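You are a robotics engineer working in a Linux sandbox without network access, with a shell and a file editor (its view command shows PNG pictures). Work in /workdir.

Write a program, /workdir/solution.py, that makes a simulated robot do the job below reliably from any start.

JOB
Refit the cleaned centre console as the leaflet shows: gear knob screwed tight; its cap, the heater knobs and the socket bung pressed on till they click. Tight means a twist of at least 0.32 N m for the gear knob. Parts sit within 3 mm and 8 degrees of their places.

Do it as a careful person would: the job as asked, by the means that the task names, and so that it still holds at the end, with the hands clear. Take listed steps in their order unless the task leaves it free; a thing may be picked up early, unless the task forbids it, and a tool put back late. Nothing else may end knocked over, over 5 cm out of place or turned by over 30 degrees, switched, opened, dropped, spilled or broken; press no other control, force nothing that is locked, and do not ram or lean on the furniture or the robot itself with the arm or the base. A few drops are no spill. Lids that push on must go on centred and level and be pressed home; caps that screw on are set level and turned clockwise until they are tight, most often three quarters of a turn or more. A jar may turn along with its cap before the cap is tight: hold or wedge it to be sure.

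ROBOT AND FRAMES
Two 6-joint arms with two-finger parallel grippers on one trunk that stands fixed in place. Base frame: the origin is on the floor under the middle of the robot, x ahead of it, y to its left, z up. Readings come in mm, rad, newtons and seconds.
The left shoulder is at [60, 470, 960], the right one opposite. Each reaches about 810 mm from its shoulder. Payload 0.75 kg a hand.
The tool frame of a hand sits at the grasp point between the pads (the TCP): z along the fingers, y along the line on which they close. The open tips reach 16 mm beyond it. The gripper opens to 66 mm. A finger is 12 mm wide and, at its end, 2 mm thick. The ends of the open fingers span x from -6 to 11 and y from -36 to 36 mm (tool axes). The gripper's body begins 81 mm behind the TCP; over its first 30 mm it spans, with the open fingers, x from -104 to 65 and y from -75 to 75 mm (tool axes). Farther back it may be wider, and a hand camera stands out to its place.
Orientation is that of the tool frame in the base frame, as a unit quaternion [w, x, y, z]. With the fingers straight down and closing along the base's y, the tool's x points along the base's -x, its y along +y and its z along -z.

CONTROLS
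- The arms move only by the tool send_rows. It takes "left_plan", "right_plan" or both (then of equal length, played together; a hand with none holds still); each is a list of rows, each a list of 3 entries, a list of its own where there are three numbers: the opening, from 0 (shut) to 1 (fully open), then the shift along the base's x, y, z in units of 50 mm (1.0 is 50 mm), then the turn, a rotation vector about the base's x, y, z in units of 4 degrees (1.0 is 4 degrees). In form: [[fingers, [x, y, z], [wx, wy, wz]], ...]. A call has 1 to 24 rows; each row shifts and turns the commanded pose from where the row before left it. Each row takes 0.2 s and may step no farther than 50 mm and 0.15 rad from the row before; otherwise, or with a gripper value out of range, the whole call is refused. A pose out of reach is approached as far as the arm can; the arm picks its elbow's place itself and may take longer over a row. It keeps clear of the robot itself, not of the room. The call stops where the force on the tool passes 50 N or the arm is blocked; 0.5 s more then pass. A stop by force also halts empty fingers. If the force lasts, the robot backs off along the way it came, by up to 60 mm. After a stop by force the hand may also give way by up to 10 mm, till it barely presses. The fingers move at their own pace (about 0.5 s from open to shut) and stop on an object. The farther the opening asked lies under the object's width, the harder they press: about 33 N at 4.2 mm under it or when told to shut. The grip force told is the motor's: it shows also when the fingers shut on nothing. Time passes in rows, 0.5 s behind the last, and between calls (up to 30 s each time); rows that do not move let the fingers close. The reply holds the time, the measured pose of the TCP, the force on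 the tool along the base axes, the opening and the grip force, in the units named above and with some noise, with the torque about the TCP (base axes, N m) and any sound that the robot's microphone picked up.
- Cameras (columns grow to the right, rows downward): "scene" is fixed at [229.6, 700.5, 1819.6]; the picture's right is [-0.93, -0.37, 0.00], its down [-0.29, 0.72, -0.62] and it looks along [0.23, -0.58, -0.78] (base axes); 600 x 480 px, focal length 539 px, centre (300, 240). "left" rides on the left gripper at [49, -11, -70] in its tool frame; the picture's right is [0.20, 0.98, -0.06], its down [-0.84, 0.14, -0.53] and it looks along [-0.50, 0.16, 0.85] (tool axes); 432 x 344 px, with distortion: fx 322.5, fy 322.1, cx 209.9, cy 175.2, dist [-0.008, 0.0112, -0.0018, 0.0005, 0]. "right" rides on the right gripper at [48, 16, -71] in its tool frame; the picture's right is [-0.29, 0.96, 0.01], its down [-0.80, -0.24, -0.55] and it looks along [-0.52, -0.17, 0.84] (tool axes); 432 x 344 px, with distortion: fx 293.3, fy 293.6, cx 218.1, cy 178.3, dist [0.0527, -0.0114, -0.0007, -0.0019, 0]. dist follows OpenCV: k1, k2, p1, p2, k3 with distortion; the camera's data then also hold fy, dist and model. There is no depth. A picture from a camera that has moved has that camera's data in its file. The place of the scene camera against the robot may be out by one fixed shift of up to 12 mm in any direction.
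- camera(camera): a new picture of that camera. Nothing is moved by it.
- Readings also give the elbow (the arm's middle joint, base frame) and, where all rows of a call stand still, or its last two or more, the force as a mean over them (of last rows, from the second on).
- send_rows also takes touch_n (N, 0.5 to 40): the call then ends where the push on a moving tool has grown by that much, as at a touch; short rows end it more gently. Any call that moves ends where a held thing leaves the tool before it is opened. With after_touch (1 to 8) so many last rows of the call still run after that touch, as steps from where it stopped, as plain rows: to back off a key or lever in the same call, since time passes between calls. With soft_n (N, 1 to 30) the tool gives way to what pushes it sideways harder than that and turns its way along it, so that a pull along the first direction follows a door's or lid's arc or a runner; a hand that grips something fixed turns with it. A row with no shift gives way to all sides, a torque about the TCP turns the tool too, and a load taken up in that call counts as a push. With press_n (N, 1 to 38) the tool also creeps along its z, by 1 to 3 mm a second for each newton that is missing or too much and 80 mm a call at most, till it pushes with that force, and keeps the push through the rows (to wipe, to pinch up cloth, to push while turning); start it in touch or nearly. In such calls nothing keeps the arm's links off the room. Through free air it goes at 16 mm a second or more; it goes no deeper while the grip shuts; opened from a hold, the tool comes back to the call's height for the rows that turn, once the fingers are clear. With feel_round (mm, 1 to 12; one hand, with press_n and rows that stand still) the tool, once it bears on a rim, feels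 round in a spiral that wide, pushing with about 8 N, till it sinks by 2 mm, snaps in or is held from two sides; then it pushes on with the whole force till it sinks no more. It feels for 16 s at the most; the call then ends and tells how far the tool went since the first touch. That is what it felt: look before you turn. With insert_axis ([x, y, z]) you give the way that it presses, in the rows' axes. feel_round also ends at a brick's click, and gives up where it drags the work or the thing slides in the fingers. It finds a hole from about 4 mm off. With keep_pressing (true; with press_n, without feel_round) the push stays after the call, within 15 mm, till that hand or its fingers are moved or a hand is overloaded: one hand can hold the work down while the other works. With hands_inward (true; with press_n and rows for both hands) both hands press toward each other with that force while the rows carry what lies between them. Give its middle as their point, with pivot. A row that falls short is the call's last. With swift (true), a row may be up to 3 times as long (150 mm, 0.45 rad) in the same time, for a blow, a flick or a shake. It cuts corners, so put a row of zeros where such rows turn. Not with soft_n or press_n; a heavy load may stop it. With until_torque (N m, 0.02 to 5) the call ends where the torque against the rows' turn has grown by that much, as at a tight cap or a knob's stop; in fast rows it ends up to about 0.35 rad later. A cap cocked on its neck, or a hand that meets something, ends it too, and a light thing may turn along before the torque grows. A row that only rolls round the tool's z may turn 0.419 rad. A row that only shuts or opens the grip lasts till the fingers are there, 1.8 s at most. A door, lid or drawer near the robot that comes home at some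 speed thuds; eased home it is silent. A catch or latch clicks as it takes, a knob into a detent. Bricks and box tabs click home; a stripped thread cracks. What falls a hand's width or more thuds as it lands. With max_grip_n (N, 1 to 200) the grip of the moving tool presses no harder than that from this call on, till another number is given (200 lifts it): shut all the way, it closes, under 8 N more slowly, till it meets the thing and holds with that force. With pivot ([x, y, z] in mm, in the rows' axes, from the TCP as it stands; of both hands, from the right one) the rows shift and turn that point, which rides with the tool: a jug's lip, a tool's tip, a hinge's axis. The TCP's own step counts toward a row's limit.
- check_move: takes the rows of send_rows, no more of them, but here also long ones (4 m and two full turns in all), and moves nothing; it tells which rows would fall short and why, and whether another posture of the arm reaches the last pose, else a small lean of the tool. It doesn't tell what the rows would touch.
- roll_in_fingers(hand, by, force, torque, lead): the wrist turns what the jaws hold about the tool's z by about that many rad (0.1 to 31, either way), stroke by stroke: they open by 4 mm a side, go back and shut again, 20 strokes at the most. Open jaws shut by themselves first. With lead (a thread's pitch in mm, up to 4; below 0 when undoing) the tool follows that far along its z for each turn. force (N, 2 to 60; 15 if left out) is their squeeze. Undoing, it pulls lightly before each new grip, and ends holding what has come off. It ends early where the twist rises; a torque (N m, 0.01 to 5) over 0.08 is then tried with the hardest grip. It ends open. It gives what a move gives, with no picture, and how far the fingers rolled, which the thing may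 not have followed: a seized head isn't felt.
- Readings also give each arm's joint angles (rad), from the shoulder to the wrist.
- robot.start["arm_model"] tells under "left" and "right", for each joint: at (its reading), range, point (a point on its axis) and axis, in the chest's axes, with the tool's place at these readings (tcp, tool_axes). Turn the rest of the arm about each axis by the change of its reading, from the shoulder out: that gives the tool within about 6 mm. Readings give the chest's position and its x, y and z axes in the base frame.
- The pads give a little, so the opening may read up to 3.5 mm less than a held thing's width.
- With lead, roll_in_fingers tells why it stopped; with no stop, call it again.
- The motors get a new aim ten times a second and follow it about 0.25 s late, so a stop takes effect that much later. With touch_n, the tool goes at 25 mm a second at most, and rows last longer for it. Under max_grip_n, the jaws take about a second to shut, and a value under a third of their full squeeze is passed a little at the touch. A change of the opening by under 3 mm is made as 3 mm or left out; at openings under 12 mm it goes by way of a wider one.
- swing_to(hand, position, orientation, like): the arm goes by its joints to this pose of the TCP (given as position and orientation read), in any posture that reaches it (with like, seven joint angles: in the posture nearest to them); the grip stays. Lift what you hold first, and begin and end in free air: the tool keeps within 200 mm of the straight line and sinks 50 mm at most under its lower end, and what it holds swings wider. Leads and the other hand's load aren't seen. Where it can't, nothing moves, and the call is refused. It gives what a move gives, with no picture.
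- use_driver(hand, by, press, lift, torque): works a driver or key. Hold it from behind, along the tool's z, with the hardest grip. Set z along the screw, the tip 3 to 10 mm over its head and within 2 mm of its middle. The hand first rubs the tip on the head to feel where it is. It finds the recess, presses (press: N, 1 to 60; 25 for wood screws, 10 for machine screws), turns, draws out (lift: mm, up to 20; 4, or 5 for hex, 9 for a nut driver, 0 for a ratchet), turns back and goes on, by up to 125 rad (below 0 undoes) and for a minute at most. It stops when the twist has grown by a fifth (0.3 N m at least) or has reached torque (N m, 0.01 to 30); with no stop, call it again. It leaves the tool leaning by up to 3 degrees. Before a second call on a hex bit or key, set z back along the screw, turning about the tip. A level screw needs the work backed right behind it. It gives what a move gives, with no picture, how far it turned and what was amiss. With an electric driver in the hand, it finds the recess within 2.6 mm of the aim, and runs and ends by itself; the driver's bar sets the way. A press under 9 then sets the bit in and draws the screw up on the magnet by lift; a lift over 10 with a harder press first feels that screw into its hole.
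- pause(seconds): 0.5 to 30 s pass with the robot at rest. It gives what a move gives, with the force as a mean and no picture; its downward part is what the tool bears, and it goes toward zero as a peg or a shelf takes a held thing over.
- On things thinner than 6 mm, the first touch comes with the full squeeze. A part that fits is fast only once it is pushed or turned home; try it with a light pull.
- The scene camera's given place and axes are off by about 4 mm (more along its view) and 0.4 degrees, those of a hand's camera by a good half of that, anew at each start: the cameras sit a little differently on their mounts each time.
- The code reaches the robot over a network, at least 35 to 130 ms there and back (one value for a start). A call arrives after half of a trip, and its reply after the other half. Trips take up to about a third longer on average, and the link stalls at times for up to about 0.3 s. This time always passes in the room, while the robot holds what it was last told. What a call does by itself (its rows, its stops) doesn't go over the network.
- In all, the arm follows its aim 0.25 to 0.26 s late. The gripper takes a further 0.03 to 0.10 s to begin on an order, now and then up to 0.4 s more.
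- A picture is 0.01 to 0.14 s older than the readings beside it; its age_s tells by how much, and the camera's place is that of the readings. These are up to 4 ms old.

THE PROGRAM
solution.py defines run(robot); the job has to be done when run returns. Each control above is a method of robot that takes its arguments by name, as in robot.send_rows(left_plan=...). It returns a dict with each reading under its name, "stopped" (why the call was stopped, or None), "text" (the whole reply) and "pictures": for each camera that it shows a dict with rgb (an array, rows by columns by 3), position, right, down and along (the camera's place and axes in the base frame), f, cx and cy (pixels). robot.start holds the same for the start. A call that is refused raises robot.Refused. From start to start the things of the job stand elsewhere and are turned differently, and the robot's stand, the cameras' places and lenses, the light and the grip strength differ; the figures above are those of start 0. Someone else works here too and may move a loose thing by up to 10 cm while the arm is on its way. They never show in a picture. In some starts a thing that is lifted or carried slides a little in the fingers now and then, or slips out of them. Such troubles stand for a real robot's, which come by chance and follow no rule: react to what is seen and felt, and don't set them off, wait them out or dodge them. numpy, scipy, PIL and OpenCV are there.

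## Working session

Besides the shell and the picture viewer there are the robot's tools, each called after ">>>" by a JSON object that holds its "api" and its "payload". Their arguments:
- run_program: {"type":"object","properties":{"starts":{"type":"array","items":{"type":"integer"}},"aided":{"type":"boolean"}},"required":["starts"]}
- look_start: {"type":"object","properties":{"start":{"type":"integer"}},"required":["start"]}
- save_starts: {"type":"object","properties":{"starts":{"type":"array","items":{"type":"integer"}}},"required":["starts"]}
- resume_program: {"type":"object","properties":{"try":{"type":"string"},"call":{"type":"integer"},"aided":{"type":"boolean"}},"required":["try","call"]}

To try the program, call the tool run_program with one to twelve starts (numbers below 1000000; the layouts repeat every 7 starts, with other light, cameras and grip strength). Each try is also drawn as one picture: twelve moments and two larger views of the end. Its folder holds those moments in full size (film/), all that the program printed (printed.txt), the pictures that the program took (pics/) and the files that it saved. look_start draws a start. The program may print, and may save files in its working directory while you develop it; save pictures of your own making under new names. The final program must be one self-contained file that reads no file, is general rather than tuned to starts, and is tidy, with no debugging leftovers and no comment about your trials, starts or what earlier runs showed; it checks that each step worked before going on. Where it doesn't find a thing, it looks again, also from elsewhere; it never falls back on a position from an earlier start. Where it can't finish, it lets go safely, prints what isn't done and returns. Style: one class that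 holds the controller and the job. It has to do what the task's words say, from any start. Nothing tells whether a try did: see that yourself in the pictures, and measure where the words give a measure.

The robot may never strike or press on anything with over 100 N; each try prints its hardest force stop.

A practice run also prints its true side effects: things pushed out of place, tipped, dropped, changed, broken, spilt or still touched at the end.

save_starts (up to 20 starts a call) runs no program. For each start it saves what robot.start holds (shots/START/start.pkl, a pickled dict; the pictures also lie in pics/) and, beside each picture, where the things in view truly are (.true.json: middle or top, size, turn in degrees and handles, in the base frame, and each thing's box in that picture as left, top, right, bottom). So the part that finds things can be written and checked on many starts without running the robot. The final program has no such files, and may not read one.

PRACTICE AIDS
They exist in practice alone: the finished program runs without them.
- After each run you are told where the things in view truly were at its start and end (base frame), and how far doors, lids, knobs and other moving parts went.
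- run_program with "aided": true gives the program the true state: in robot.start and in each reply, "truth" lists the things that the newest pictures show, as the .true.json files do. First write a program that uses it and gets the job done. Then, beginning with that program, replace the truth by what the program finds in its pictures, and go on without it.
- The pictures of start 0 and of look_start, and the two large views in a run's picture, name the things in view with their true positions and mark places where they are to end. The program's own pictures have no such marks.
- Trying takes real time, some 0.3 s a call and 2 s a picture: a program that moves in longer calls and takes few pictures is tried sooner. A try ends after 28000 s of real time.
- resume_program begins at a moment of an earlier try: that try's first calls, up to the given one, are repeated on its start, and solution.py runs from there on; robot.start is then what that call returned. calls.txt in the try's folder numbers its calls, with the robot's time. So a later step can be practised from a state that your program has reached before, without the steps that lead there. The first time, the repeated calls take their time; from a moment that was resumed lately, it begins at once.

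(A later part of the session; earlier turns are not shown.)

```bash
            pixels = project(view, carry(fit.pose, faces))
            if fit.support > 0.65 and usable(view, pixels).all():
                return np.median(sample(view.rgb, pixels), axis=1)
        raise RuntimeError("the leaflet could not be read")

    def scan(self, hand, point, distance=300, **how):
        """A look at the bench round a point, without the console and the leaflet."""
        view = self.look_at(hand, point, distance, **how)
        view.range = 600
        body = RIM_EDGES[:, :3] * self.scale
        for screen in self.screens + [carry(self.on_console(), np.vstack([body, body - CONSOLE_HEIGHT * self.scale * UP]))]:
            blot(view, view.free, carry(inverse(view.pose), screen), 2)
        return view

    def candidates(self, views, kind, places, count):
        """The likeliest poses of a kind of part among some places, each with its score and colour."""
        outline, doubt = part_outline(kind, self.scale), doubt_of(kind, spread(4, 4, 1.5, 0.3, 0.3, 8))
        rests = [turn_z(yaw_of(self.on_console()) + turn * DEG) for turn in ([0] if kind.round else np.arange(-82.5, 90, 15))]
        for pose in best_places(views, outline, rests, places, 2, count):
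            fits = [(view, fit_edges(view, outline, inverse(view.pose) @ pose, doubt, (4, 3, 2))) for view in views]
            weights = np.array([fit.seen * (fit.seen > 0.5) * (300 / norm(fit.pose[:3, 3])) ** 2 for _, fit in fits])
            supports = weights * [fit.support for _, fit in fits]
            view, fit = fits[supports.argmax()]
            pose = view.pose @ fit.pose
            yield Record(kind=kind, pose=shift(*pose[:3, 3]) @ turn_z(yaw_of(pose)), score=supports.sum() / (weights.sum() + 0.08),
                         colour=self.colour(view, kind, fit.pose))

    def identify(self, views, least):
        """Finds lost parts in some views."""
        places = grid((500, self.estimate[31], self.table), (420, 720), 3.5)
        places = places[busy(views, places + 12 * UP, 30)]
        places = places[block_distances(self.obstacles(), places + UP) > 8]
        found = []
        for kind in KINDS:
            count = sum(part.lost and part.kind is kind for part in self.parts)
            if count and len(places):
                found += self.candidates(views, kind, places, 2 * count + 6)
        for thing in sorted(found, key=lambda thing: -thing.score):
            for part in self.parts:
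                if (part.lost and part.kind is thing.kind and thing.score > least and self.looks_like(part, thing.colour)
                        and not self.clashes(part, thing.pose)):
                    part.pose, part.lost = thing.pose, False
                    part.colour = thing.colour if part.colour is None else part.colour

    def search_bench(self):
        """Looks over the bench round both ends of the console, then from other sides, till no part is missing."""
        views = []
        for spots, turn, least in ((((240, -170), (240, 10), (240, 190), (410, 190), (410, 10), (410, -170)), 0, 0.56),
                                   (((60, -180), (320, -280), (520, -90), (520, 100), (330, 290), (320, 100), (100, 150)), 25, 0.45)):
            for side in (1, -1):
                hand = self.nearer_hands(self.on_console(300 * side)[:3, 3])[0]
                views += [self.scan(hand, self.on_console(side * x, y, -CONSOLE_HEIGHT)[:3, 3], turn=turn) for x, y in spots]
            self.identify(views, least)
            if not any(part.lost for part in self.parts):
                return

    def search(self, part):
        """Looks for a part that is not where it was: near by at first, then everywhere."""
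        point, views = np.array([*part.pose[:2, 3], self.table]), []
        hand = self.nearer_hands(point)[0]
        for offsets in ([(0, 0)], [(0, 70), (70, 0), (0, -70), (-70, 0)]):
            views += [self.scan(hand, point + (x, y, 0)) for x, y in offsets]
            self.identify(views, 0.56)
            if not part.lost:
                return
        self.search_bench()
        if part.lost:
            raise RuntimeError("it was not found")

    def survey(self):
        """Calibrates the arms, finds all parts and reads where the switches go."""
        for hand in self.arms:
            self.park(hand)
        overview = self.look_from_above()
        self.find_console(overview)
        for hand in self.arms:
            self.calibrate(hand)
        self.place_scene_camera(overview)
        wanted = self.read_leaflet(*self.find_leaflet(overview))
        self.parts = [Record(number=number, name=kind.name, kind=kind, seat=seat, pose=self.on_console(), colour=None,
                             lost=True, fitted=False) for number, (kind, seat) in enumerate(STEPS)]
        self.search_bench()
        switches = self.parts[:len(wanted)]
        if any(switch.lost for switch in switches):
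            raise RuntimeError("not all switches were found")
        for name, hole, index in zip(COLOUR_NAMES, colour_order(wanted), colour_order([switch.colour for switch in switches])):
            self.parts[hole] = switches[index]
            switches[index].name, switches[index].seat = name + " switch", STEPS[hole][1]
        feet = [part.pose[:3, 3] for part in self.parts if not part.lost]
        feet = np.vstack(feet + [carry(self.on_console(), 0.9 * self.scale * RIM_EDGES[:, :3])])
        self.ground = cv2.convexHull(feet[:, :2].astype(np.float32))
'''
open('src/n_survey.py','w').write(s)
s=open('src/d_things.py').read()
s=s.replace("CHAMFER = 1.25\n",'CHAMFER = 1.25\nCOLOUR_NAMES = ("white", "red", "orange", "yellow", "green", "blue")\n')
open('src/d_things.py','w').write(s)
s=open('src/a_math.py').read()
s=s.replace("from scipy.optimize import linear_sum_assignment\n","")
open('src/a_math.py','w').write(s)
EOF
cat > src/m_plan.py <<'EOF'

    # ------------------------------------------------------------ choosing grips

    def grip(self, kind, heading, lean, side=0.0):
        """A way to hold a part: in the part's frame, where the fingers bear on it and the tool's pose; the width and the opening."""
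        width = kind.widths[round(heading / (90 * DEG) + 1) % len(kind.widths)] * self.scale
        contact = turn_z(heading) @ shift(0, side * self.scale, kind.tips * self.scale + 5 * np.sin(lean) + kind.bite * np.cos(lean))
        return Record(contact=contact, pose=contact @ leaning_tool((0, 0, 0), 0, lean) @ shift(-3, 0, kind.bite - 16),
                      width=width, gap=min(width + 13, FULL_GAP), heading=heading, lean=lean)

    def strain(self, hand, poses, balls, blocks):
        """How awkward some poses of the tool are; infinite if one is out of reach or in something's way."""
        angles = []
        for pose in poses:
            angles.append(self.angles_for(hand, pose))
            if np.any(angles[-1] < LOWEST_ANGLES) or np.any(angles[-1] > HIGHEST_ANGLES):
                return np.inf
        room = min(self.room(pose, balls, blocks) for pose in poses)
        if room < 0:
            return np.inf
        _, _, elbow, twist, pitch, roll = min(angles, key=lambda a: a[2])
        return (6 * np.exp(-room / 3) + 2 * np.exp((LOWEST_ANGLES[2] - elbow) / 0.12) + 3 * np.exp(-pitch / 0.25)
                + 0.2 * twist ** 2 + 0.1 * roll ** 2)

    def plan(self, part, start, end, entry=0.0, limit=np.inf):
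        """The easiest way, cheaper than a limit, for one hand to bring a part from one pose to another; a round part may be turned."""
        kind, blocks = part.kind, self.obstacles([part])
        count = 24 if len(kind.widths) == 1 else 4
        barred = np.where(kind.round | np.eye(count, dtype=bool), 0, np.inf)
        best = Record(cost=limit, hand=None)
        for lean, hand, side in itertools.product(np.arange(0, 49, 4) * DEG, self.arms, kind.sides):
            if 4 * lean ** 2 > best.cost:
                break
            if max(norm((pose[:3, 3] - SHOULDERS[hand])[:2]) for pose in (start, end)) > UPPER_ARM + FOREARM + 220 * np.sin(lean) + 20:
                continue
            grips = [self.grip(kind, 2 * np.pi * n / count, lean, side) for n in range(count)]
            taking, leaving = np.zeros((2, count))
            for n, grip in enumerate(grips):
                balls, first, last = gripper_balls(grip.gap), start @ grip.pose, end @ grip.pose
                taking[n] = self.strain(hand, [shift(z=4) @ first, first @ shift(z=-20), first @ shift(z=-45)], balls, blocks)
                leaving[n] = self.strain(hand, [shift(z=4) @ last, shift(z=entry + 12) @ last, last @ shift(z=-30)], balls, blocks)
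            costs = 4 * lean ** 2 + taking[:, None] + leaving + barred
            take, leave = np.unravel_index(costs.argmin(), costs.shape)
            if costs.min() < best.cost:
                best = Record(cost=costs.min(), hand=hand, grip=grips[take], entry=entry,
                              end=end @ turn_z(grips[leave].heading - grips[take].heading))
        return best

    def resting_spots(self, part):
        """Free spots of the bench, well apart, that are nearest to both hands."""
        spots = grid((450, 0, self.table), (250, 300), 10)
        spots = spots[block_distances(self.obstacles([part]), spots + UP) > norm(part.kind.half) * self.scale + 20]
        spots = [spot for spot in spots if cv2.pointPolygonTest(self.ground, spot[:2].tolist(), False) > 0]
        chosen = []
        for spot in sorted(spots, key=lambda spot: max(norm(spot - shoulder) for shoulder in SHOULDERS.values())):
            if all(norm(spot - other) > 35 for other in chosen):
                chosen.append(spot)
        return chosen[:6]

    def route(self, part):
        """A part's next move: to its seat, or to a spot where it can be taken anew, mostly by the other hand."""
        seat, entry = self.on_console(*part.seat), part.kind.entry * self.scale
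        best = self.plan(part, part.pose, seat, entry)
        limit = best.cost - 2.5
        turns = [0] if part.kind.round else range(-60, 61, 20)
        for spot, turn in itertools.product(self.resting_spots(part) if limit > 1 else [], turns):
            rest = shift(*spot) @ turn_z(yaw_of(seat) + turn * DEG)
            second = self.plan(part, rest, seat, entry, limit)
            first = self.plan(part, part.pose, rest, 0, limit - second.cost) if second.hand else second
            if first.hand:
                best, limit = first, first.cost + second.cost
        if not best.hand:
            raise RuntimeError("no hand can take it where it lies")
        return best
EOF
cat > src/o_work.py <<'EOF'

    # ------------------------------------------------------------ handling parts

    def standoff(self, hand, pose):
        """A pose behind and above a grip, from which the camera sees the part well."""
        back = pose @ shift(z=-40)
        return self.raised(hand, back, back[2, 3] + 20)

    def pick(self, part, move):
        """Takes a part and lifts it; tells whether it is in the hand."""
        hand, grip, arm, planned = move.hand, move.grip, self.arms[move.hand], part.pose
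        arm.gap = FULL_GAP
        if not self.travel(hand, self.standoff(hand, part.pose @ grip.pose)):
            return False
        part.lost = not self.measure(self.look(hand), part, spread(8, 8, 1, 0.4, 0.4, 6), 40)
        if part.lost or norm(as_step(inverse(planned) @ part.pose) * [1, 1, 1, 60, 60, 60]) > 12:
            return False
        arm.gap, goal = grip.gap, part.pose @ grip.pose
        if not (self.glide(hand, goal @ shift(z=-20 - part.kind.bite)) and self.creep(hand, goal, goal[:3, 2])):
            self.let_go(hand)
            return False
        self.close_on(hand, part, grip)
        if self.glide(hand, self.raised(hand, self.tool(hand), goal[2, 3] + 20)) and self.check_hold(hand):
            return True
        self.glide(hand, goal)
        self.let_go(hand)
        return False

    def close_on(self, hand, part, grip):
        """Shuts the fingers, which centre the part and set it square between them."""
        arm = self.arms[hand]
        self.set_gap(hand, 0)
        contact = inverse(grip.pose) @ grip.contact
        off = as_step(inverse(self.tool(hand) @ contact) @ part.pose @ grip.contact) * [1, 0, 1, 0, 1, len(part.kind.widths) == 1]
        if any(part.kind.sides):
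            off[[0, 5]] = 0
        arm.part, arm.grip, arm.hold = part, grip, contact @ as_pose(off) @ inverse(grip.contact)

    def let_go(self, hand):
        """Stops pushing, opens the fingers and draws them back."""
        arm = self.arms[hand]
        self.glide(hand, self.tool(hand), learn=0, press=1)
        if arm.part:
            arm.part.pose = self.tool(hand) @ arm.hold
            self.set_gap(hand, max(arm.grip.gap, self.gap(hand) + 10))
            arm.part = None
        self.glide(hand, self.tool(hand) @ shift(z=-40))
        arm.gap = FULL_GAP
        self.glide(hand, self.raised(hand, self.tool(hand), self.tool(hand)[2, 3] + 20), pace=5)

    def sink(self, hand, goal, point, entry):
        """Lowers the tool, slowly at the entry and at the end, till it is there or held up; gives the height that is left."""
        left, aside = self.miss(hand, goal, -UP, point)
        stalled = 0
        while left > -1 and stalled < 6 and self.readings[hand + "_force"][2] < 11:
            length = 8 if 10 < left < entry - 6 else 3.5
            if not self.nudge(hand, -UP, length, -0.5 * aside * (norm(aside) > (0.5 if left > entry - 2 else 1.5))):
                break
            before, (left, aside) = left, self.miss(hand, goal, -UP, point)
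            stalled = stalled + length if before - left < 0.25 * length else 0
        return left

    def insert(self, hand, goal, entry):
        """Brings the held part down into its seat, stirring it where it catches; gives the height that is left."""
        foot = self.arms[hand].hold[:3, 3]
        self.creep(hand, shift(z=entry + 2.5) @ goal, -UP, foot)
        left = self.sink(hand, goal, foot, entry)
        for radius in (1.5, 2.5, 3.5, 4.5):
            if left < 2.2 or not entry:
                break
            stir = [self.swung(hand, -UP, point) for point in circle(0, 0, 0, radius, 8)[:, :3]]
            self.send(hand, stir + [self.arms[hand].command])
            before, left = left, self.miss(hand, goal, -UP, foot)[0]
            if before - left > 1.5:
                left = self.sink(hand, goal, foot, left + 4)
        return left

    def press_home(self, hand):
        """Presses down harder and harder till it clicks; tells whether it did."""
        rest = self.arms[hand].command
        for force in range(0, 37, 4):
            if "snap" in self.sounds or self.readings[hand + "_force"][2] > 36 or not self.lean_on(hand, rest, force):
                break
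        return "snap" in self.sounds

    def press_with_tips(self, hand, part, grip):
        """Presses on the middle of a part with the shut fingers."""
        top = carry(part.pose, part.kind.height * self.scale * UP)
        corner = (8 if grip.lean else 3, 0, 16)
        goal = leaning_tool(top, bearing(hand, top), grip.lean) @ shift(*-np.array(corner))
        self.set_gap(hand, 0)
        self.travel(hand, self.raised(hand, goal, goal[2, 3] + 15))
        self.creep(hand, shift(z=3) @ goal, -UP, corner)
        self.sink(hand, shift(z=-part.kind.entry - 5) @ goal, corner, 0)
        self.press_home(hand)
        self.let_go(hand)

    def inspect(self, hand, part, place):
        """Looks where a part that was let go has come to rest; tells whether that is its place."""
        view, relative = self.look(hand), inverse(self.on_console()) @ place
        self.sight_console(view)
        place = self.on_console() @ relative
        outline, expected = part_outline(part.kind, self.scale), inverse(view.pose) @ place
        home = fit_edges(view, outline, expected, doubt_of(part.kind, spread(0.4, 0.4, 1.5, 0.7, 0.7, 1.5)))
        poses = [inverse(view.pose) @ part.pose @ as_pose([0, 0, 0, x, y, 0]) for x in (0, -0.2, 0.2) for y in (0, -0.2, 0.2)]
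        other = best_fit(view, outline, poses, doubt_of(part.kind, spread(3, 3, 5, 8, 8, 6)), 40, 4)
        fit = other if other.support > home.support + 0.1 else home
        part.pose, part.lost = view.pose @ fit.pose, fit.support < 0.42
        off = as_step(inverse(place) @ part.pose)
        return not part.lost and norm(off[:3]) < 2.3 and norm(off[3:]) < 6 * DEG

    def put(self, part, move):
        """Takes the held part to the end of its move and leaves it there; tells whether it is fitted."""
        hand, arm = move.hand, self.arms[move.hand]
        relative = inverse(self.on_console()) @ move.end

        def above(height):
            return shift(z=height) @ self.on_console() @ relative @ inverse(arm.hold)

        self.sounds = ""
        self.travel(hand, self.raised(hand, above(move.entry + 25), 0))
        for _ in range(3):
            view = self.gap(hand) > arm.grip.width - 4.5 and self.glide(hand, above(move.entry + 12)) and self.check_hold(hand)
            if not view:
                self.let_go(hand)
                part.lost = True
                return False
            self.sight_console(view)
            left = self.insert(hand, above(0), move.entry)
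            if left < max(2.2, move.entry - 4) or not move.entry:
                break
        if not move.entry:
            self.let_go(hand)
            part.pose = move.end
            return False
        if part.kind.fit == "screw":
            return self.screw(hand, part)
        if part.kind.fit == "click" and left < move.entry - 2:
            self.press_home(hand)
        self.let_go(hand)
        seated = self.inspect(hand, part, self.on_console() @ relative)
        centred = norm((part.pose - self.on_console(*part.seat))[:2, 3]) < 3 and lean_of(part.pose) < 10 * DEG
        if part.kind.fit == "click" and "snap" not in self.sounds and centred and not part.lost:
            self.press_with_tips(hand, part, move.grip)
            seated = self.inspect(hand, part, self.on_console() @ relative)
        return seated and (part.kind.fit != "click" or "snap" in self.sounds)

    # ------------------------------------------------------------ screwing

    def orbit(self, hand, pose, axis, direction):
        """Poses of the tool round an upright axis, 5 degrees apart, for as far as the arm goes with ease."""
        balls, blocks, poses = gripper_balls(FULL_GAP), self.fixtures, [pose]
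        step = shift(*axis) @ turn_z(direction * 5 * DEG) @ shift(*-axis)
        while len(poses) < 25 and self.strain(hand, [step @ poses[-1]], balls, blocks) < 2.2:
            poses.append(step @ poses[-1])
        return poses

    def screw(self, hand, knob):
        """Turns the held gear knob clockwise, stroke by stroke, till it is tight."""
        arm, axis = self.arms[hand], self.on_console(LEVER_X)[:3, 3]
        grips = [self.grip(knob.kind, bearing(hand, axis), lean * DEG) for lean in range(0, 45, 4)]
        middle = max(grips, key=lambda grip: min(len(self.orbit(hand, shift(*knob.pose[:3, 3]) @ grip.pose, axis, 1)), 13))
        for _ in range(60):
            axis = carry(self.tool(hand) @ arm.hold, arm.grip.contact[:3, 3])
            upright = shift(*axis) @ turn_z(yaw_of(self.tool(hand) @ arm.hold)) @ shift(*-arm.grip.contact[:3, 3])
            path = self.orbit(hand, upright @ inverse(arm.hold), axis, -1)
            turned = self.follow(hand, [self.angles_for(hand, pose) for pose in path[1:]], learn=0, press=4, until_torque=TIGHT)
            knob.pose = shift(*carry(self.tool(hand) @ arm.hold, arm.grip.contact[:3, 3]) - arm.grip.contact[:3, 3])
            if not turned:
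                break
            self.glide(hand, self.tool(hand), learn=0)
            self.set_gap(hand, FULL_GAP)
            axis, pose = knob.pose[:3, 3], knob.pose @ middle.pose
            path = self.orbit(hand, pose, axis, -1)[12::-1] + self.orbit(hand, pose, axis, 1)[1:13]
            first = np.argmin([norm(as_step(inverse(self.tool(hand)) @ pose)[3:]) for pose in path])
            self.follow(hand, [self.angles_for(hand, pose) for pose in path[first:][-24:]], learn=0.4)
            if not self.measure(self.look(hand), knob, spread(2, 2, 0.6, 0.4, 0.4, 0), 14):
                self.let_go(hand)
                knob.lost = True
                return False
            knob.pose = shift(*knob.pose[:3, 3])
            grip = self.grip(knob.kind, middle.heading + yaw_of(path[-1] @ inverse(pose)), middle.lean)
            self.creep(hand, knob.pose @ grip.pose, -UP, (3, 0, 3), within=1.2)
            self.close_on(hand, knob, grip)
        self.let_go(hand)
        knob.seat = (LEVER_X, 0, (knob.pose[2, 3] - self.estimate[32]) / self.scale)
        self.parts[-1].seat = (LEVER_X, 0, knob.seat[2] + 40)
        return self.inspect(hand, knob, self.on_console(*knob.seat))

    # ------------------------------------------------------------ the job

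    def fit_part(self, part):
        for _ in range(10):
            if part.lost:
                self.search(part)
            move = self.route(part)
            if self.pick(part, move) and self.put(part, move):
                part.fitted = True
                return
        raise RuntimeError("it would not go home")

    def refit(self):
        self.survey()
        for part in self.parts:
            try:
                self.fit_part(part)
            except RuntimeError as reason:
                print(f"Not done: {part.name}: {reason}")
        for hand in self.arms:
            self.park(hand)


def run(robot):
    ConsoleFitter(robot).refit()
EOF
sed -i 's/^CHAMFER = 1.25/CHAMFER = 1.25\nTIGHT = 0.5/' src/d_things.py
cat > dev/dbg.py <<'EOF'
import pickle, time, traceback, sys
np.set_printoptions(precision=1, suppress=True, linewidth=200)
TRACE = []
def say(*a): TRACE.append(' '.join(str(x) for x in a))
class Tap:
    """records all calls for replay"""
    def __init__(s, robot): s.r = robot; s.start = robot.start; s.Refused = robot.Refused; s.log = [('start', {}, robot.start)]
    def __getattr__(s, name):
        def call(**kw):
            rep = getattr(s.r, name)(**kw); s.log.append((name, kw, rep))
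            if name != 'camera' and (rep['stopped'] or rep.get('heard')): say('      !', len(s.log) - 1, rep['stopped'], rep.get('heard'))
            return rep
        return call
def overlay(view, fits, name, scale=1.5):
    im = np.ascontiguousarray(cv2.resize((255 * (view.rgb / 255) ** .7).astype('u1'), None, fx=scale, fy=scale, interpolation=cv2.INTER_CUBIC))
    for f in fits:
        if not f.count: continue
        for u, c in zip(project(view, carry(f.pose, f.edges[:, :3])), f.on_edge):
            cv2.circle(im, tuple(np.int32(((u + .5) * scale - .5) * 16).tolist()), 16, (0, 255, 0) if c > .5 else (255, 0, 0), -1, 16, 4)
    cv2.imwrite(name + '.jpg', im[::-1, ::-1, ::-1])
def st6(T): return as_step(T) / [1, 1, 1, DEG, DEG, DEG]
STATES = {}; FITS = []
def keep(J): STATES[len(J.robot.log) - 1] = pickle.dumps({k: v for k, v in vars(J).items() if k not in ('robot', 'readings')} | {'readings': {k: v for k, v in J.readings.items() if k != 'pictures'}})
def restore(J, folder, n):
    vars(J).update(pickle.loads(pickle.load(open(f'/workdir/runs/{folder}/states.pkl', 'rb'))[n]))
    for p in J.parts: p.kind = [k for k in KINDS if k.name == p.kind.name][0]
_fe = fit_edges
def fit_edges(view, *a, **k):
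    f = _fe(view, *a, **k); FITS.append((view, f)); del FITS[:-12]; return f
def hook(name):
    def deco(fn):
        orig = getattr(ConsoleFitter, name); setattr(ConsoleFitter, name, lambda J, *a, **k: fn(J, lambda: orig(J, *a, **k), *a, **k))
    return deco
N = lambda J: len(J.robot.log) - 1
def truth_of(J, part, pose):
    T = [t for n, k, r in J.robot.log[-1:] for t in r.get('truth', []) if t['name'] == {'gaiter': 'gear gaiter', 'collar': 'gaiter collar'}.get(part.name, part.name)]
    C = [t for n, k, r in J.robot.log for t in r.get('truth', []) if t['name'] == 'centre console']
    if not T or not C: return ''
    t = min(T, key=lambda t: norm(t['centre'] - pose[:3, 3])); c = C[-1]
    W = J.on_console() @ inverse(shift(*c['centre'][:2], c['foot_top_z'][0] + 45 * c['size'][0] / 400) @ turn_z(c['yaw'] * DEG))
    return 'TRUE-est %s tilt %s' % (carry(W, t['centre']) - carry(pose, UP * part.kind.height * J.scale / 2), t['tilt'])
def shown(J, tag):
    if not FITS: return ''
    v, f = max(FITS, key=lambda vf: vf[1].support); overlay(v, [f], 'o%04d%s' % (N(J), tag)); return ' '.join('%.2f' % f.support for v, f in FITS[-5:]) + ' seen %.2f' % f.seen
@hook('survey')
def _(J, go):
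    t = time.time(); go(); say('survey', N(J), J.estimate[30:33], 'k %.3f' % J.scale, '%.0fs' % (time.time() - t))
    for p in J.parts: say('  ', p.name, p.lost, p.pose[:3, 3], '%.0f' % (yaw_of(p.pose) / DEG), None if p.colour is None else (p.colour * 100).astype(int))
@hook('fit_part')
def _(J, go, part): keep(J); say('PART', part.name, N(J), 'clock', J.readings['clock']); return go()
@hook('screw')
def _(J, go, *a): keep(J); say('  screw', N(J)); return go()
@hook('search')
def _(J, go, part):
    keep(J); say('  SEARCH', N(J), part.pose[:3, 3]); go(); say('  found', N(J), part.pose[:3, 3], 'tilt %.0f' % (lean_of(part.pose) / DEG))
@hook('route')
def _(J, go, part):
    t = time.time(); m = go(); say('  route', N(J), m.hand, 'lean %.0f cost %.1f' % (m.grip.lean / DEG, m.cost), 'entry %.1f' % m.entry, m.end[:3, 3], '%.1fs' % (time.time() - t)); return m
@hook('measure')
def _(J, go, view, part, *a, **k):
    FITS.clear(); b = part.pose; r = go(); say('    measure', N(J), r, st6(inverse(b) @ part.pose), shown(J, 'm'), truth_of(J, part, part.pose)); return r
@hook('check_hold')
def _(J, go, h):
    FITS.clear(); arm = J.arms[h]; b = arm.hold; r = go(); c = arm.grip.contact
    say('    hold', N(J), bool(r), st6(inverse(b @ c) @ arm.hold @ c), shown(J, 'h'), 'gap %.1f/%.1f' % (J.gap(h), arm.grip.width), truth_of(J, arm.part, J.tool(h) @ arm.hold)); return r
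@hook('sight_console')
def _(J, go, view):
    FITS.clear(); b = inverse(J.on_console()) @ J.tool(view.hand); r = go(); f = max((f for v, f in FITS), key=lambda f: f.count)
    say('    console', N(J), r, (inverse(J.on_console()) @ J.tool(view.hand) - b)[:3, 3], 'sup %.2f n %d' % (f.support, f.count), 'SLID' * bool(r and J.sightings[-1].slide > 1)); FITS.clear(); return r
@hook('inspect')
def _(J, go, h, part, place):
    rel = inverse(J.on_console()) @ place; r = go(); say('    inspect', N(J), r, st6(inverse(J.on_console() @ rel) @ part.pose), shown(J, 'i'), truth_of(J, part, part.pose)); return r
@hook('creep')
def _(J, go, h, goal, way, point=(0, 0, 12), **k):
    n = N(J); r = go(); a, s = J.miss(h, goal, way, point); say('    creep', N(J), r, N(J) - n, '%.1f' % a, s); return r
@hook('sink')
def _(J, go, h, goal, point, *a, **k):
    n = N(J); r = go(); a, s = J.miss(h, goal, -UP, point); say('    sink', N(J), N(J) - n, 'left %.1f' % a, s[:2], np.round(J.readings[h + '_force'])); return r
@hook('insert')
def _(J, go, *a): r = go(); say('    insert', N(J), 'left %.1f' % r); return r
@hook('press_home')
def _(J, go, h, *a): z = J.tool(h)[2, 3]; r = go(); say('    press', N(J), r, 'dz %.1f' % (J.tool(h)[2, 3] - z), np.round(J.readings[h + '_force'])); return r
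@hook('follow')
def _(J, go, h, path, *a, **k):
    b = J.tool(h); r = go()
    if 'until_torque' in k: say('    turn', N(J), r, '%.0f' % (yaw_of(J.tool(h) @ inverse(b)) / DEG), (inverse(J.on_console(LEVER_X)) @ J.tool(h) @ J.arms[h].hold)[:3, 3] / J.scale, np.round(J.readings[h + '_force']), J.readings[h + '_ft_torque'], J.gap(h)); keep(J)
    return r
def main(J, robot): J.refit()
def run(robot):
    robot = Tap(robot); fresh = 'left' in robot.start['pictures'] and 'right' in robot.start['pictures']
    J = ConsoleFitter(robot) if fresh else object.__new__(ConsoleFitter); J.robot = robot; t = time.time()
    try: main(J, robot)
    except Exception: traceback.print_exc(file=sys.stdout)
    print('real %.0fs' % (time.time() - t))
    pickle.dump(robot.log, open('log.pkl', 'wb')); pickle.dump(STATES, open('states.pkl', 'wb')); open('trace.txt', 'w').write('\n'.join(TRACE) + '\n')
EOF
python dev/build.py dev/dbg.py && cat > tmp/plan.py <<'EOF'
import sys,pickle,time,glob
sys.path.insert(0,'/workdir')
from solution import *
for s in eval(sys.argv[1]):
    J=object.__new__(ConsoleFitter); vars(J).update(pickle.load(open(glob.glob(f'runs/017_start{s}/state*.pkl')[0],'rb')))
    J.robot=Record(log=[0]); views,sc,lv,L,size,est=pickle.load(open(f'runs/017_start{s}/views.pkl','rb'))
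    J.screens=[carry(L,LEAFLET_EDGES[:,:3]*size)]
    for v in views:
        v.pose=J.tool(v.hand,v.angles)@J.mount(v.hand); top=project(v,carry(inverse(v.pose)@J.on_console(),RIM_EDGES[:,:3]*[.98,.93,0]*J.scale)); a=J.arms[v.hand]; a.greys=getattr(a,'greys',[])+list(sample(v.soft,top[usable(v,top)]))
    it=iter([lv]+views*5); J.look_at=lambda *a,**k: next(it)
    J.park=J.look_from_above=J.find_console=J.calibrate=J.place_scene_camera=lambda *a:None; J.find_leaflet=lambda v:(L,size)
    TRACE.clear(); J.survey(); print(s,TRACE[0]); out=[]
    for p in J.parts:
        o=p.name+(' LOST' if p.lost else '')+str((p.colour*100).astype(int))
        for _ in range(3):
            t=time.time()
            try: m=J.route(p)
            except RuntimeError: o+=' FAIL'; break
            o+=' %s%.0f/%.1f'%(m.hand[0],m.grip.lean/DEG,m.cost)+('(%.0fs)'%(time.time()-t) if time.time()-t>2 else ''); p.pose=m.end
            if m.entry: break
        out.append(o)
    print('; '.join(out))
EOF
python tmp/plan.py '(7,15,13)' > tmp/o1.txt 2>&1 & python tmp/plan.py '(10,11,12,9)' > tmp/o2.txt 2>&1; wait; cat tmp/o1.txt tmp/o2.txt
```

```text
7 survey 0 [546.7 -68.7 790.5] k 1.076 33s
yellow switch[49 37 21] l0/0.4(3s) l32/3.6; blue switch[61 94 71] l20/2.6; red switch[107  54  50] l12/2.0; white switch[125 122 141] l0/0.2(3s) r24/2.7; green switch[125 122  68] l0/0.2(3s) r12/2.0; orange switch[123  88  51] l0/0.1(3s) r4/1.7; heater knob[34 35 37] l20/1.2; socket bung[54 28 24] l40/4.0; heater knob[38 38 41] l4/0.6; cup liner[26 27 30] r12/1.9; cup liner[25 26 28] r0/1.2; coin holder[56 52 50] r0/1.9; gaiter[40 36 37] r28/1.8; collar[103 106 114] l36/3.6; gear knob[38 34 34] r32/1.9; knob cap[107 109 117] FAIL
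15 survey 0 [ 508.7 -118.8  774.8] k 0.982 33s
yellow switch[131  93  45] l28/3.4; blue switch[ 56  78 124] r16/2.3; red switch[54 36 33] r4/2.0; white switch[ 68 104  83] r16/2.3; green switch[135 134  61] l0/0.4(4s) r0/1.5; orange switch[127  57  38] l0/0.3(4s) r0/1.4; heater knob[24 25 29] l12/1.3; socket bung[71 41 42] l8/1.2; heater knob[33 35 37] l4/0.7; cup liner[32 34 37] r0/1.4; cup liner[32 34 37] r0/1.3; coin holder[85 54 36] r4/1.5; gaiter[44 41 41] r12/0.5; collar[113 116 123] l40/4.0(3s); gear knob[39 36 36] r40/3.1; knob cap[126 128 135] r28/7.1(3s)
13 survey 0 [532.  -31.  772.7] k 0.930 37s
green switch[ 70 107  71] l16/2.4; blue switch[ 55  91 121] l12/2.5; red switch[125  50  63] l4/2.0; yellow switch[134  89  61] l0/0.2(3s) r28/3.1; white switch[151 152 160] l0/0.5(4s) r16/2.2; orange switch[61 36 34] l0/0.4(4s) r8/1.7; heater knob[27 28 30] l4/0.7; socket bung[70 37 37] l12/1.4; heater knob[29 29 32] l0/0.5; cup liner[31 32 36] r20/2.4; cup liner[34 37 40] r0/1.4; coin holder[70 53 39] r8/1.9; gaiter[45 41 39] r28/1.8; collar[117 121 128] l28/2.5; gear knob[40 37 36] r28/1.5; knob cap[140 143 153] r28/6.7(3s)
10 survey 0 [ 521.9 -182.1  777.8] k 0.946 29s
green switch[146  92  34] l8/0.4(3s) r28/3.3; blue switch[ 46  72 131] l0/0.2(4s) r20/2.5; red switch[45 29 25] r12/2.5; white switch[ 75 117  92] l0/0.2(3s) r0/1.5; yellow switch[131  44  25] l0/0.3(3s) r0/1.5; orange switch[47 30 24] l0/0.4(4s) r0/1.5; heater knob[29 30 33] l44/4.3; socket bung[73 31 29] l32/3.1; heater knob[23 24 27] l24/1.8; cup liner[21 23 25] r0/1.3; cup liner[23 25 27] r0/1.3; coin holder[56 33 22] r0/1.5; gaiter[43 40 42] r8/0.4; collar[107 112 118] l40/3.3(2s) r4/1.2; gear knob[44 42 42] r8/0.2; knob cap[110 112 117] r28/6.6(3s)
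11 survey 0 [525.2 -10.6 786.1] k 0.968 34s
green switch[ 60 109  78] l0/0.2(3s) l24/2.8; blue switch[ 52  80 135] l12/2.5; red switch[72 44 47] l4/1.9; yellow switch[162 152  68] l0/0.2(3s) r28/3.0; white switch[163 154 155] l0/0.2(4s) r20/2.7; orange switch[139  56  41] l32/4.5(3s); heater knob[30 33 36] l32/5.4; socket bung[66 34 34] FAIL; heater knob[20 23 26] l4/0.6; cup liner[25 26 30] r8/1.5; cup liner[26 28 32] r0/1.3; coin holder[61 41 31] r4/1.6; gaiter[34 31 33] r36/2.4; collar[127 129 133] l24/2.3; gear knob[28 26 26] r36/2.3; knob cap[131 131 135] r32/7.7(3s)
12 survey 0 [496.4 -25.  793.2] k 0.972 58s
green switch[ 65 107  71] l12/2.8; blue switch[ 52  83 123] l8/1.8; red switch[126  49  52] l0/1.6; yellow switch[142 132  68] l4/0.4(3s) r20/2.4; white switch[140 142 152] l4/0.3(2s) r12/2.0; orange switch[138  96  63] l4/0.3(3s) r8/2.0; heater knob[29 30 33] l8/0.8; socket bung[72 32 37] l16/1.6; heater knob[23 24 26] l0/0.5; cup liner[26 27 30] r4/1.4; cup liner[22 25 25] r0/1.3; coin holder[67 50 39] r0/1.5; gaiter[34 31 29] r24/1.7; collar[126 131 140] l20/2.0; gear knob[36 33 32] r24/1.3; knob cap[134 138 146] r28/6.9(3s)
Traceback (most recent call last):
  File "/workdir/tmp/plan.py", line 12, in <module>
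    TRACE.clear(); J.survey(); print(s,TRACE[0]); out=[]
                   ~~~~~~~~^^
  File "/workdir/solution.py", line 1604, in <lambda>
    orig = getattr(ConsoleFitter, name); setattr(ConsoleFitter, name, lambda J, *a, **k: fn(J, lambda: orig(J, *a, **k), *a, **k))
                                                                                         ~~^^^^^^^^^^^^^^^^^^^^^^^^^^^^^^^^^^^^^^
  File "/workdir/solution.py", line 1619, in _
    t = time.time(); go(); say('survey', N(J), J.estimate[30:33], 'k %.3f' % J.scale, '%.0fs' % (time.time() - t))
                     ~~^^
  File "/workdir/solution.py", line 1604, in <lambda>
    orig = getattr(ConsoleFitter, name); setattr(ConsoleFitter, name, lambda J, *a, **k: fn(J, lambda: orig(J, *a, **k), *a, **k))
                                                                                                       ~~~~^^^^^^^^^^^^
  File "/workdir/solution.py", line 1344, in survey
    wanted = self.read_leaflet(*self.find_leaflet(overview))
  File "/workdir/solution.py", line 1269, in read_leaflet
    raise RuntimeError("the leaflet could not be read")
RuntimeError: the leaflet could not be read
```

```bash
cd /workdir && ls && ls src dev tmp runs && wc -l src/* && cat src/a_math.py src/b_shapes.py
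```

```text
dev
pics
runs
shots
solution.py
src
start0
tmp
dev:
base.py
build.py
dbg.py
geo.py
lib.py
mont.py
x1.py
x2.py
x3.py
x4.py
x5.py

runs:
002_start1
003_start0
004_start0
005_start0
005_start1
005_start2
005_start3
005_start4
005_start5
006_start1
007_start1
008_start1
009_start0
009_start1
009_start4
010_start1
011_start1
011_start5
012_start1
013_start5
014_start0
014_start1
015_start0
016_start0
017_start10
017_start11
017_start12
017_start13
017_start15
017_start7
017_start9

src:
a_math.py
b_shapes.py
c_vision.py
d_things.py
e_arm.py
k_control.py
l_look.py
m_plan.py
n_survey.py
o_work.py

tmp:
a.py
b.py
cal.pkl
cal.py
cal2.py
cons.pkl
cons.py
depth.py
det.py
err.py
err2.py
find.py
fing.py
leaf.py
m.png
m2.png
mounts.pkl
o1.txt
o2.txt
parts.py
parts2.py
plan.py
prof.py
sag.py
servo.py
src_v1
   99 src/a_math.py
  160 src/b_shapes.py
  241 src/c_vision.py
  126 src/d_things.py
  136 src/e_arm.py
  202 src/k_control.py
  128 src/l_look.py
   74 src/m_plan.py
  190 src/n_survey.py
  214 src/o_work.py
 1570 total
import itertools
from types import SimpleNamespace as Record

import cv2
import numpy as np
from scipy.spatial.transform import Rotation

# ---------------------------------------------------------------- poses (4 x 4, mm and rad)

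DEG = np.pi / 180
UP = np.array([0.0, 0.0, 1.0])
FINGERS_DOWN = np.diag([-1.0, 1.0, -1.0, 1.0])
norm = np.linalg.norm


def shift(x=0.0, y=0.0, z=0.0):
    pose = np.eye(4)
    pose[:3, 3] = x, y, z
    return pose


def turn_z(angle):
    c, s = np.cos(angle), np.sin(angle)
    return np.array([[c, -s, 0, 0], [s, c, 0, 0], [0, 0, 1, 0], [0, 0, 0, 1.0]])


def turn_y(angle):
    c, s = np.cos(angle), np.sin(angle)
    return np.array([[c, 0, s, 0], [0, 1, 0, 0], [-s, 0, c, 0], [0, 0, 0, 1.0]])


def as_pose(step):
    """The pose given by a shift and a rotation vector."""
    pose = shift(*step[:3])
    pose[:3, :3] = cv2.Rodrigues(np.array(step[3:6], float))[0]
    return pose


def as_step(pose):
    """The shift and the rotation vector of a pose."""
    m = pose[:3, :3]
    axis = np.array([m[2, 1] - m[1, 2], m[0, 2] - m[2, 0], m[1, 0] - m[0, 1]]) / 2
    sine, cosine = norm(axis), (np.trace(m) - 1) / 2
    if cosine < -0.9:
        return np.concatenate([pose[:3, 3], Rotation.from_matrix(m).as_rotvec()])
    return np.concatenate([pose[:3, 3], axis * (np.arctan2(sine, cosine) / sine if sine > 1e-9 else 1.0)])


def inverse(pose):
    back = np.eye(4)
    back[:3, :3] = pose[:3, :3].T
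    back[:3, 3] = -pose[:3, 3] @ pose[:3, :3]
    return back


def carry(pose, points):
    return np.asarray(points, float) @ pose[:3, :3].T + pose[:3, 3]


def adjoint(pose):
    """Takes a small step in the pose's own frame to the same step in the outer frame."""
    m = np.zeros((6, 6))
    m[:3, :3] = m[3:, 3:] = pose[:3, :3]
    m[:3, 3:] = np.cross(pose[:3, 3], pose[:3, :3].T).T
    return m


def blend(first, second, share):
    """The pose that share of the straight way from the first to the second."""
    return first @ as_pose(as_step(inverse(first) @ second) * share)


def yaw_of(pose):
    return np.arctan2(pose[1, 0] - pose[0, 1], pose[0, 0] + pose[1, 1])


def lean_of(pose):
    return np.arccos(np.clip(pose[2, 2], -1, 1))


def wrap(angle, period=2 * np.pi):
    return (angle + period / 2) % period - period / 2


def unit(vectors):
    return vectors / np.maximum(norm(vectors, axis=-1, keepdims=True), 1e-9)


def spread(*sigmas):
    """Covariance from three deviations in mm and three in degrees."""
    return np.diag((np.array(sigmas, float) * [1, 1, 1, DEG, DEG, DEG]) ** 2)


def grid(middle, half, pitch):
    """Level points in a rectangle round a middle."""
    x, y = np.meshgrid(*(np.arange(-reach, reach + 0.1, pitch) for reach in half))
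    return np.column_stack([x.ravel(), y.ravel(), 0 * x.ravel()]) + middle


# ---------------------------------------------------------------- outlines
# An edge row holds a point, its tangent, the brighter side (1: left of the tangent, -1: right, 0: either)
# and a weight. Loops run anticlockwise seen from above, so their left is their inside.

def edge_rows(points, tangents, bright=0, weight=1.0):
    rows = np.empty((len(points), 8))
    rows[:, :3], rows[:, 3:6], rows[:, 6], rows[:, 7] = points, tangents, bright, weight
    return rows


def line(start, end, pitch=2.0, **style):
    start, end = np.array(start, float), np.array(end, float)
    count = max(2, round(norm(end - start) / pitch))
    return edge_rows(start + np.outer((np.arange(count) + 0.5) / count, end - start), unit(end - start), **style)


def polygon(corners, pitch, **style):
    return np.vstack([line((*start, 0), (*end, 0), pitch, **style) for start, end in zip(corners, corners[1:] + corners[:1])])


def circle(x, y, z, radius, count=40, **style):
    angle = (np.arange(count) + 0.5) * 2 * np.pi / count
    c, s = np.cos(angle), np.sin(angle)
    return edge_rows(np.column_stack([x + radius * c, y + radius * s, 0 * c + z]), np.column_stack([-s, c, 0 * c]), **style)


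def oblong(x, y, z, half_x, half_y, corner=0.0, pitch=2.0, **style):
    """A rectangle whose corners are rounded or, if they are small, left out."""
    a, b = half_x - corner, half_y - corner
    ends = (((half_x, -b), (half_x, b)), ((a, half_y), (-a, half_y)), ((-half_x, b), (-half_x, -b)), ((-a, -half_y), (a, -half_y)))
    rows = [line((*start, 0), (*end, 0), pitch, **style) for start, end in ends]
    if corner > 3:
        arcs = circle(0, 0, 0, corner, 4 * max(1, round(1.5 * corner / pitch)), **style)
        arcs[:, :2] += np.sign(arcs[:, :2]) * [a, b]
        rows.append(arcs)
    rows = np.vstack(rows)
    rows[:, :3] += x, y, z
    return rows


def outward(loop):
    return np.column_stack([loop[:, 4], -loop[:, 3], np.zeros(len(loop))])


def slant(loop, eye):
    """For each point of a level loop, how far the eye is outside it for each mm that it is above."""
    sight = eye - loop[:, :3]
    return (sight * outward(loop)).sum(1) / np.maximum(sight[:, 2], 1e-3)


def rod_sides(x, y, low, high, radius, eye, **style):
    """The two sides of an upright cylinder as seen from the eye."""
    towards = np.arctan2(eye[1] - y, eye[0] - x)
    half = np.arccos(min(radius / max(np.hypot(eye[0] - x, eye[1] - y), 1e-6), 1))
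    (x0, y0), (x1, y1) = ((x + radius * np.cos(a), y + radius * np.sin(a)) for a in (towards + half, towards - half))
    return np.vstack([line((x0, y0, low), (x0, y0, high), **style), line((x1, y1, high), (x1, y1, low), **style)])


def finger_outline(gap):
    """The outline of both fingers in the tool's frame, as the hand's camera sees it."""
    lines = (((-14.5, 3.46, -20), (-3.15, 0.33, 12)), ((-0.95, -0.07, 16), (5.25, -0.07, 16)),
             ((8.66, 3.25, 13), (13.53, 13.74, -11)))
    return np.vstack([line(*((x, side * (gap / 2 + y), z) for x, y, z in ends), pitch=1.2, bright=side)
                      for side in (-1, 1) for ends in lines])


def finger_hulls(gap):
    """Convex pieces in the tool's frame that cover the fingers and their feet."""
    finger = [(-1.73, 0, 16), (8.05, 0, 16), (8.05, 1.95, 16), (-1.73, 1.95, 16), (-31, 8, -66), (-31, 38, -66),
              (19, 5.2, -38), (19, 25.6, -38), (19, 8, -66), (19, 38, -66)]
    foot = [(x, y, z) for x, z in ((14, -28), (22, -33), (26, -43), (26, -62), (0, -62)) for y in (6.5, 30)]
    return [(np.array(piece, float) + [0, gap / 2, 0]) * [1, side, 1] for side in (-1, 1) for piece in (finger, foot)]


def make_solid(half_x, half_y, *profile):
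    """A profile of (radius, height, shade of the next face) swept round a rectangle, which may be a point.

    The profile runs outward along the bottom, up the outside and inward over the top.
    """
    table = np.array(profile, float)
    corners, shade = table[:, :2], table[:-1, 2]
    run = unit(np.diff(corners, axis=0))
    if half_x:
        ring = oblong(0, 0, 0, half_x, half_y, min(half_x / 6, 2), (half_x + half_y) / 11)
    else:
        ring = circle(0, 0, 0, 0)
    section = np.zeros((260, 260), np.uint8)
    cv2.fillPoly(section, [np.rint((np.where(corners == 0, [-2, 0], corners) + 2) * 64).astype(np.int32)], 1, shift=4)
    return Record(core=np.array([half_x, half_y], float), corners=corners, shade=shade, ring=ring,
                  normals=np.column_stack([run[:, 1], -run[:, 0]]), section=cv2.erode(section, np.ones((3, 3))))


def swept(solid, corners):
    """Points all round a solid for each (radius, height)."""
    return solid.ring[:, :3] + corners[:, None, :1] * outward(solid.ring) + corners[:, None, 1:] * UP


def pierces(solid, points, directions):
    """Whether rays from points pass through a solid."""
    path = points[:, None] + np.geomspace(0.8, 70, 22)[:, None] * directions[:, None]
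    radius = norm(np.maximum(np.abs(path[..., :2]) - solid.core, 0), axis=-1)
    cell = np.clip(np.rint((np.stack([path[..., 2], radius]) + 2) * 4), 0, 259).astype(int)
    return solid.section[cell[0], cell[1]].any(1)


def solid_rings(solid, eye):
    """The level edges of a solid that show from the eye: rims, creases and changes of shade."""
    points = swept(solid, solid.corners[1:-1])
    sight = unit(eye - points)
    sight = np.stack([(sight * outward(solid.ring)).sum(-1), sight[..., 2]], -1)
    lower, upper = solid.normals[:-1, None], solid.normals[1:, None]
    lower_shows, upper_shows = (sight * lower).sum(-1), (sight * upper).sum(-1)
    bend = np.arctan2(lower[..., 0] * upper[..., 1] - lower[..., 1] * upper[..., 0], (lower * upper).sum(-1))
    step = np.diff(solid.shade)[:, None]
    rim = (lower_shows * upper_shows < 0) & (bend > 0)
    both = np.minimum(lower_shows, upper_shows) > 0.12
    painted = both & (np.abs(step) > 0.2)
    crease = both & ~painted & (np.abs(bend) > 40 * DEG)
    rows = np.empty(points.shape[:2] + (8,))
    rows[..., :3], rows[..., 3:6] = points, solid.ring[:, 3:6]
    rows[..., 6] = np.sign(np.where(rim, upper_shows, np.where(painted, step, upper[..., 1] - lower[..., 1])))
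    rows[..., 7] = np.where(crease, 0.3 * np.abs(bend), 1.0)
    shade = np.where(upper_shows > 0, solid.shade[1:, None], solid.shade[:-1, None])
    return rows[painted | crease], rows[rim], shade[rim]


def solid_sides(solid, eye):
    """The outline of a solid's flanks, with the solid to the left, and their shades."""
    rows, shades = [np.empty((0, 8))], []
    for low, high, (out, up), shade in zip(solid.corners, solid.corners[1:], solid.normals, solid.shade):
        if out < 0.3 or high[1] - low[1] < 3:
            continue
        for signs in ((1, 1), (-1, 1), (-1, -1), (1, -1)) if solid.core[0] else ((0, 0),):
            x, y = solid.core * signs
            cosine = (low[0] - up * (eye[2] - low[1]) / out) / max(np.hypot(eye[0] - x, eye[1] - y), 1e-6)
            for side in (1, -1) if abs(cosine) < 1 else ():
                angle = np.arctan2(eye[1] - y, eye[0] - x) + side * np.arccos(cosine)
                c, s = np.cos(angle), np.sin(angle)
                if c * signs[0] >= 0 and s * signs[1] >= 0:
                    rows.append(line(*((x + r * c, y + r * s, z) for r, z in (low, high)[::side]), pitch=2.5))
                    shades += [shade] * len(rows[-1])
    return np.vstack(rows), shades


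def solids_outline(solids, eye):
    """All edges of a part that show from the eye."""
    rows = []
    for solid in solids:
        inner, rims, rim_shades = solid_rings(solid, eye)
        sides, side_shades = solid_sides(solid, eye)
        outer, dark = np.vstack([rims, sides]), np.concatenate([rim_shades, side_shades]) < 0.25
        backed = pierces(solid, outer[:, :3], unit(outer[:, :3] - eye))
        outer[:, 6] *= np.where(backed, 1, -1.0 * dark)
        outer[:, 7] *= np.where(backed & dark, 0.4, 1)
        rows += [inner, outer]
    rows = np.vstack(rows)
    sight = unit(eye - rows[:, :3])
    return rows[~np.any([pierces(solid, rows[:, :3], sight) for solid in solids], axis=0)]
```

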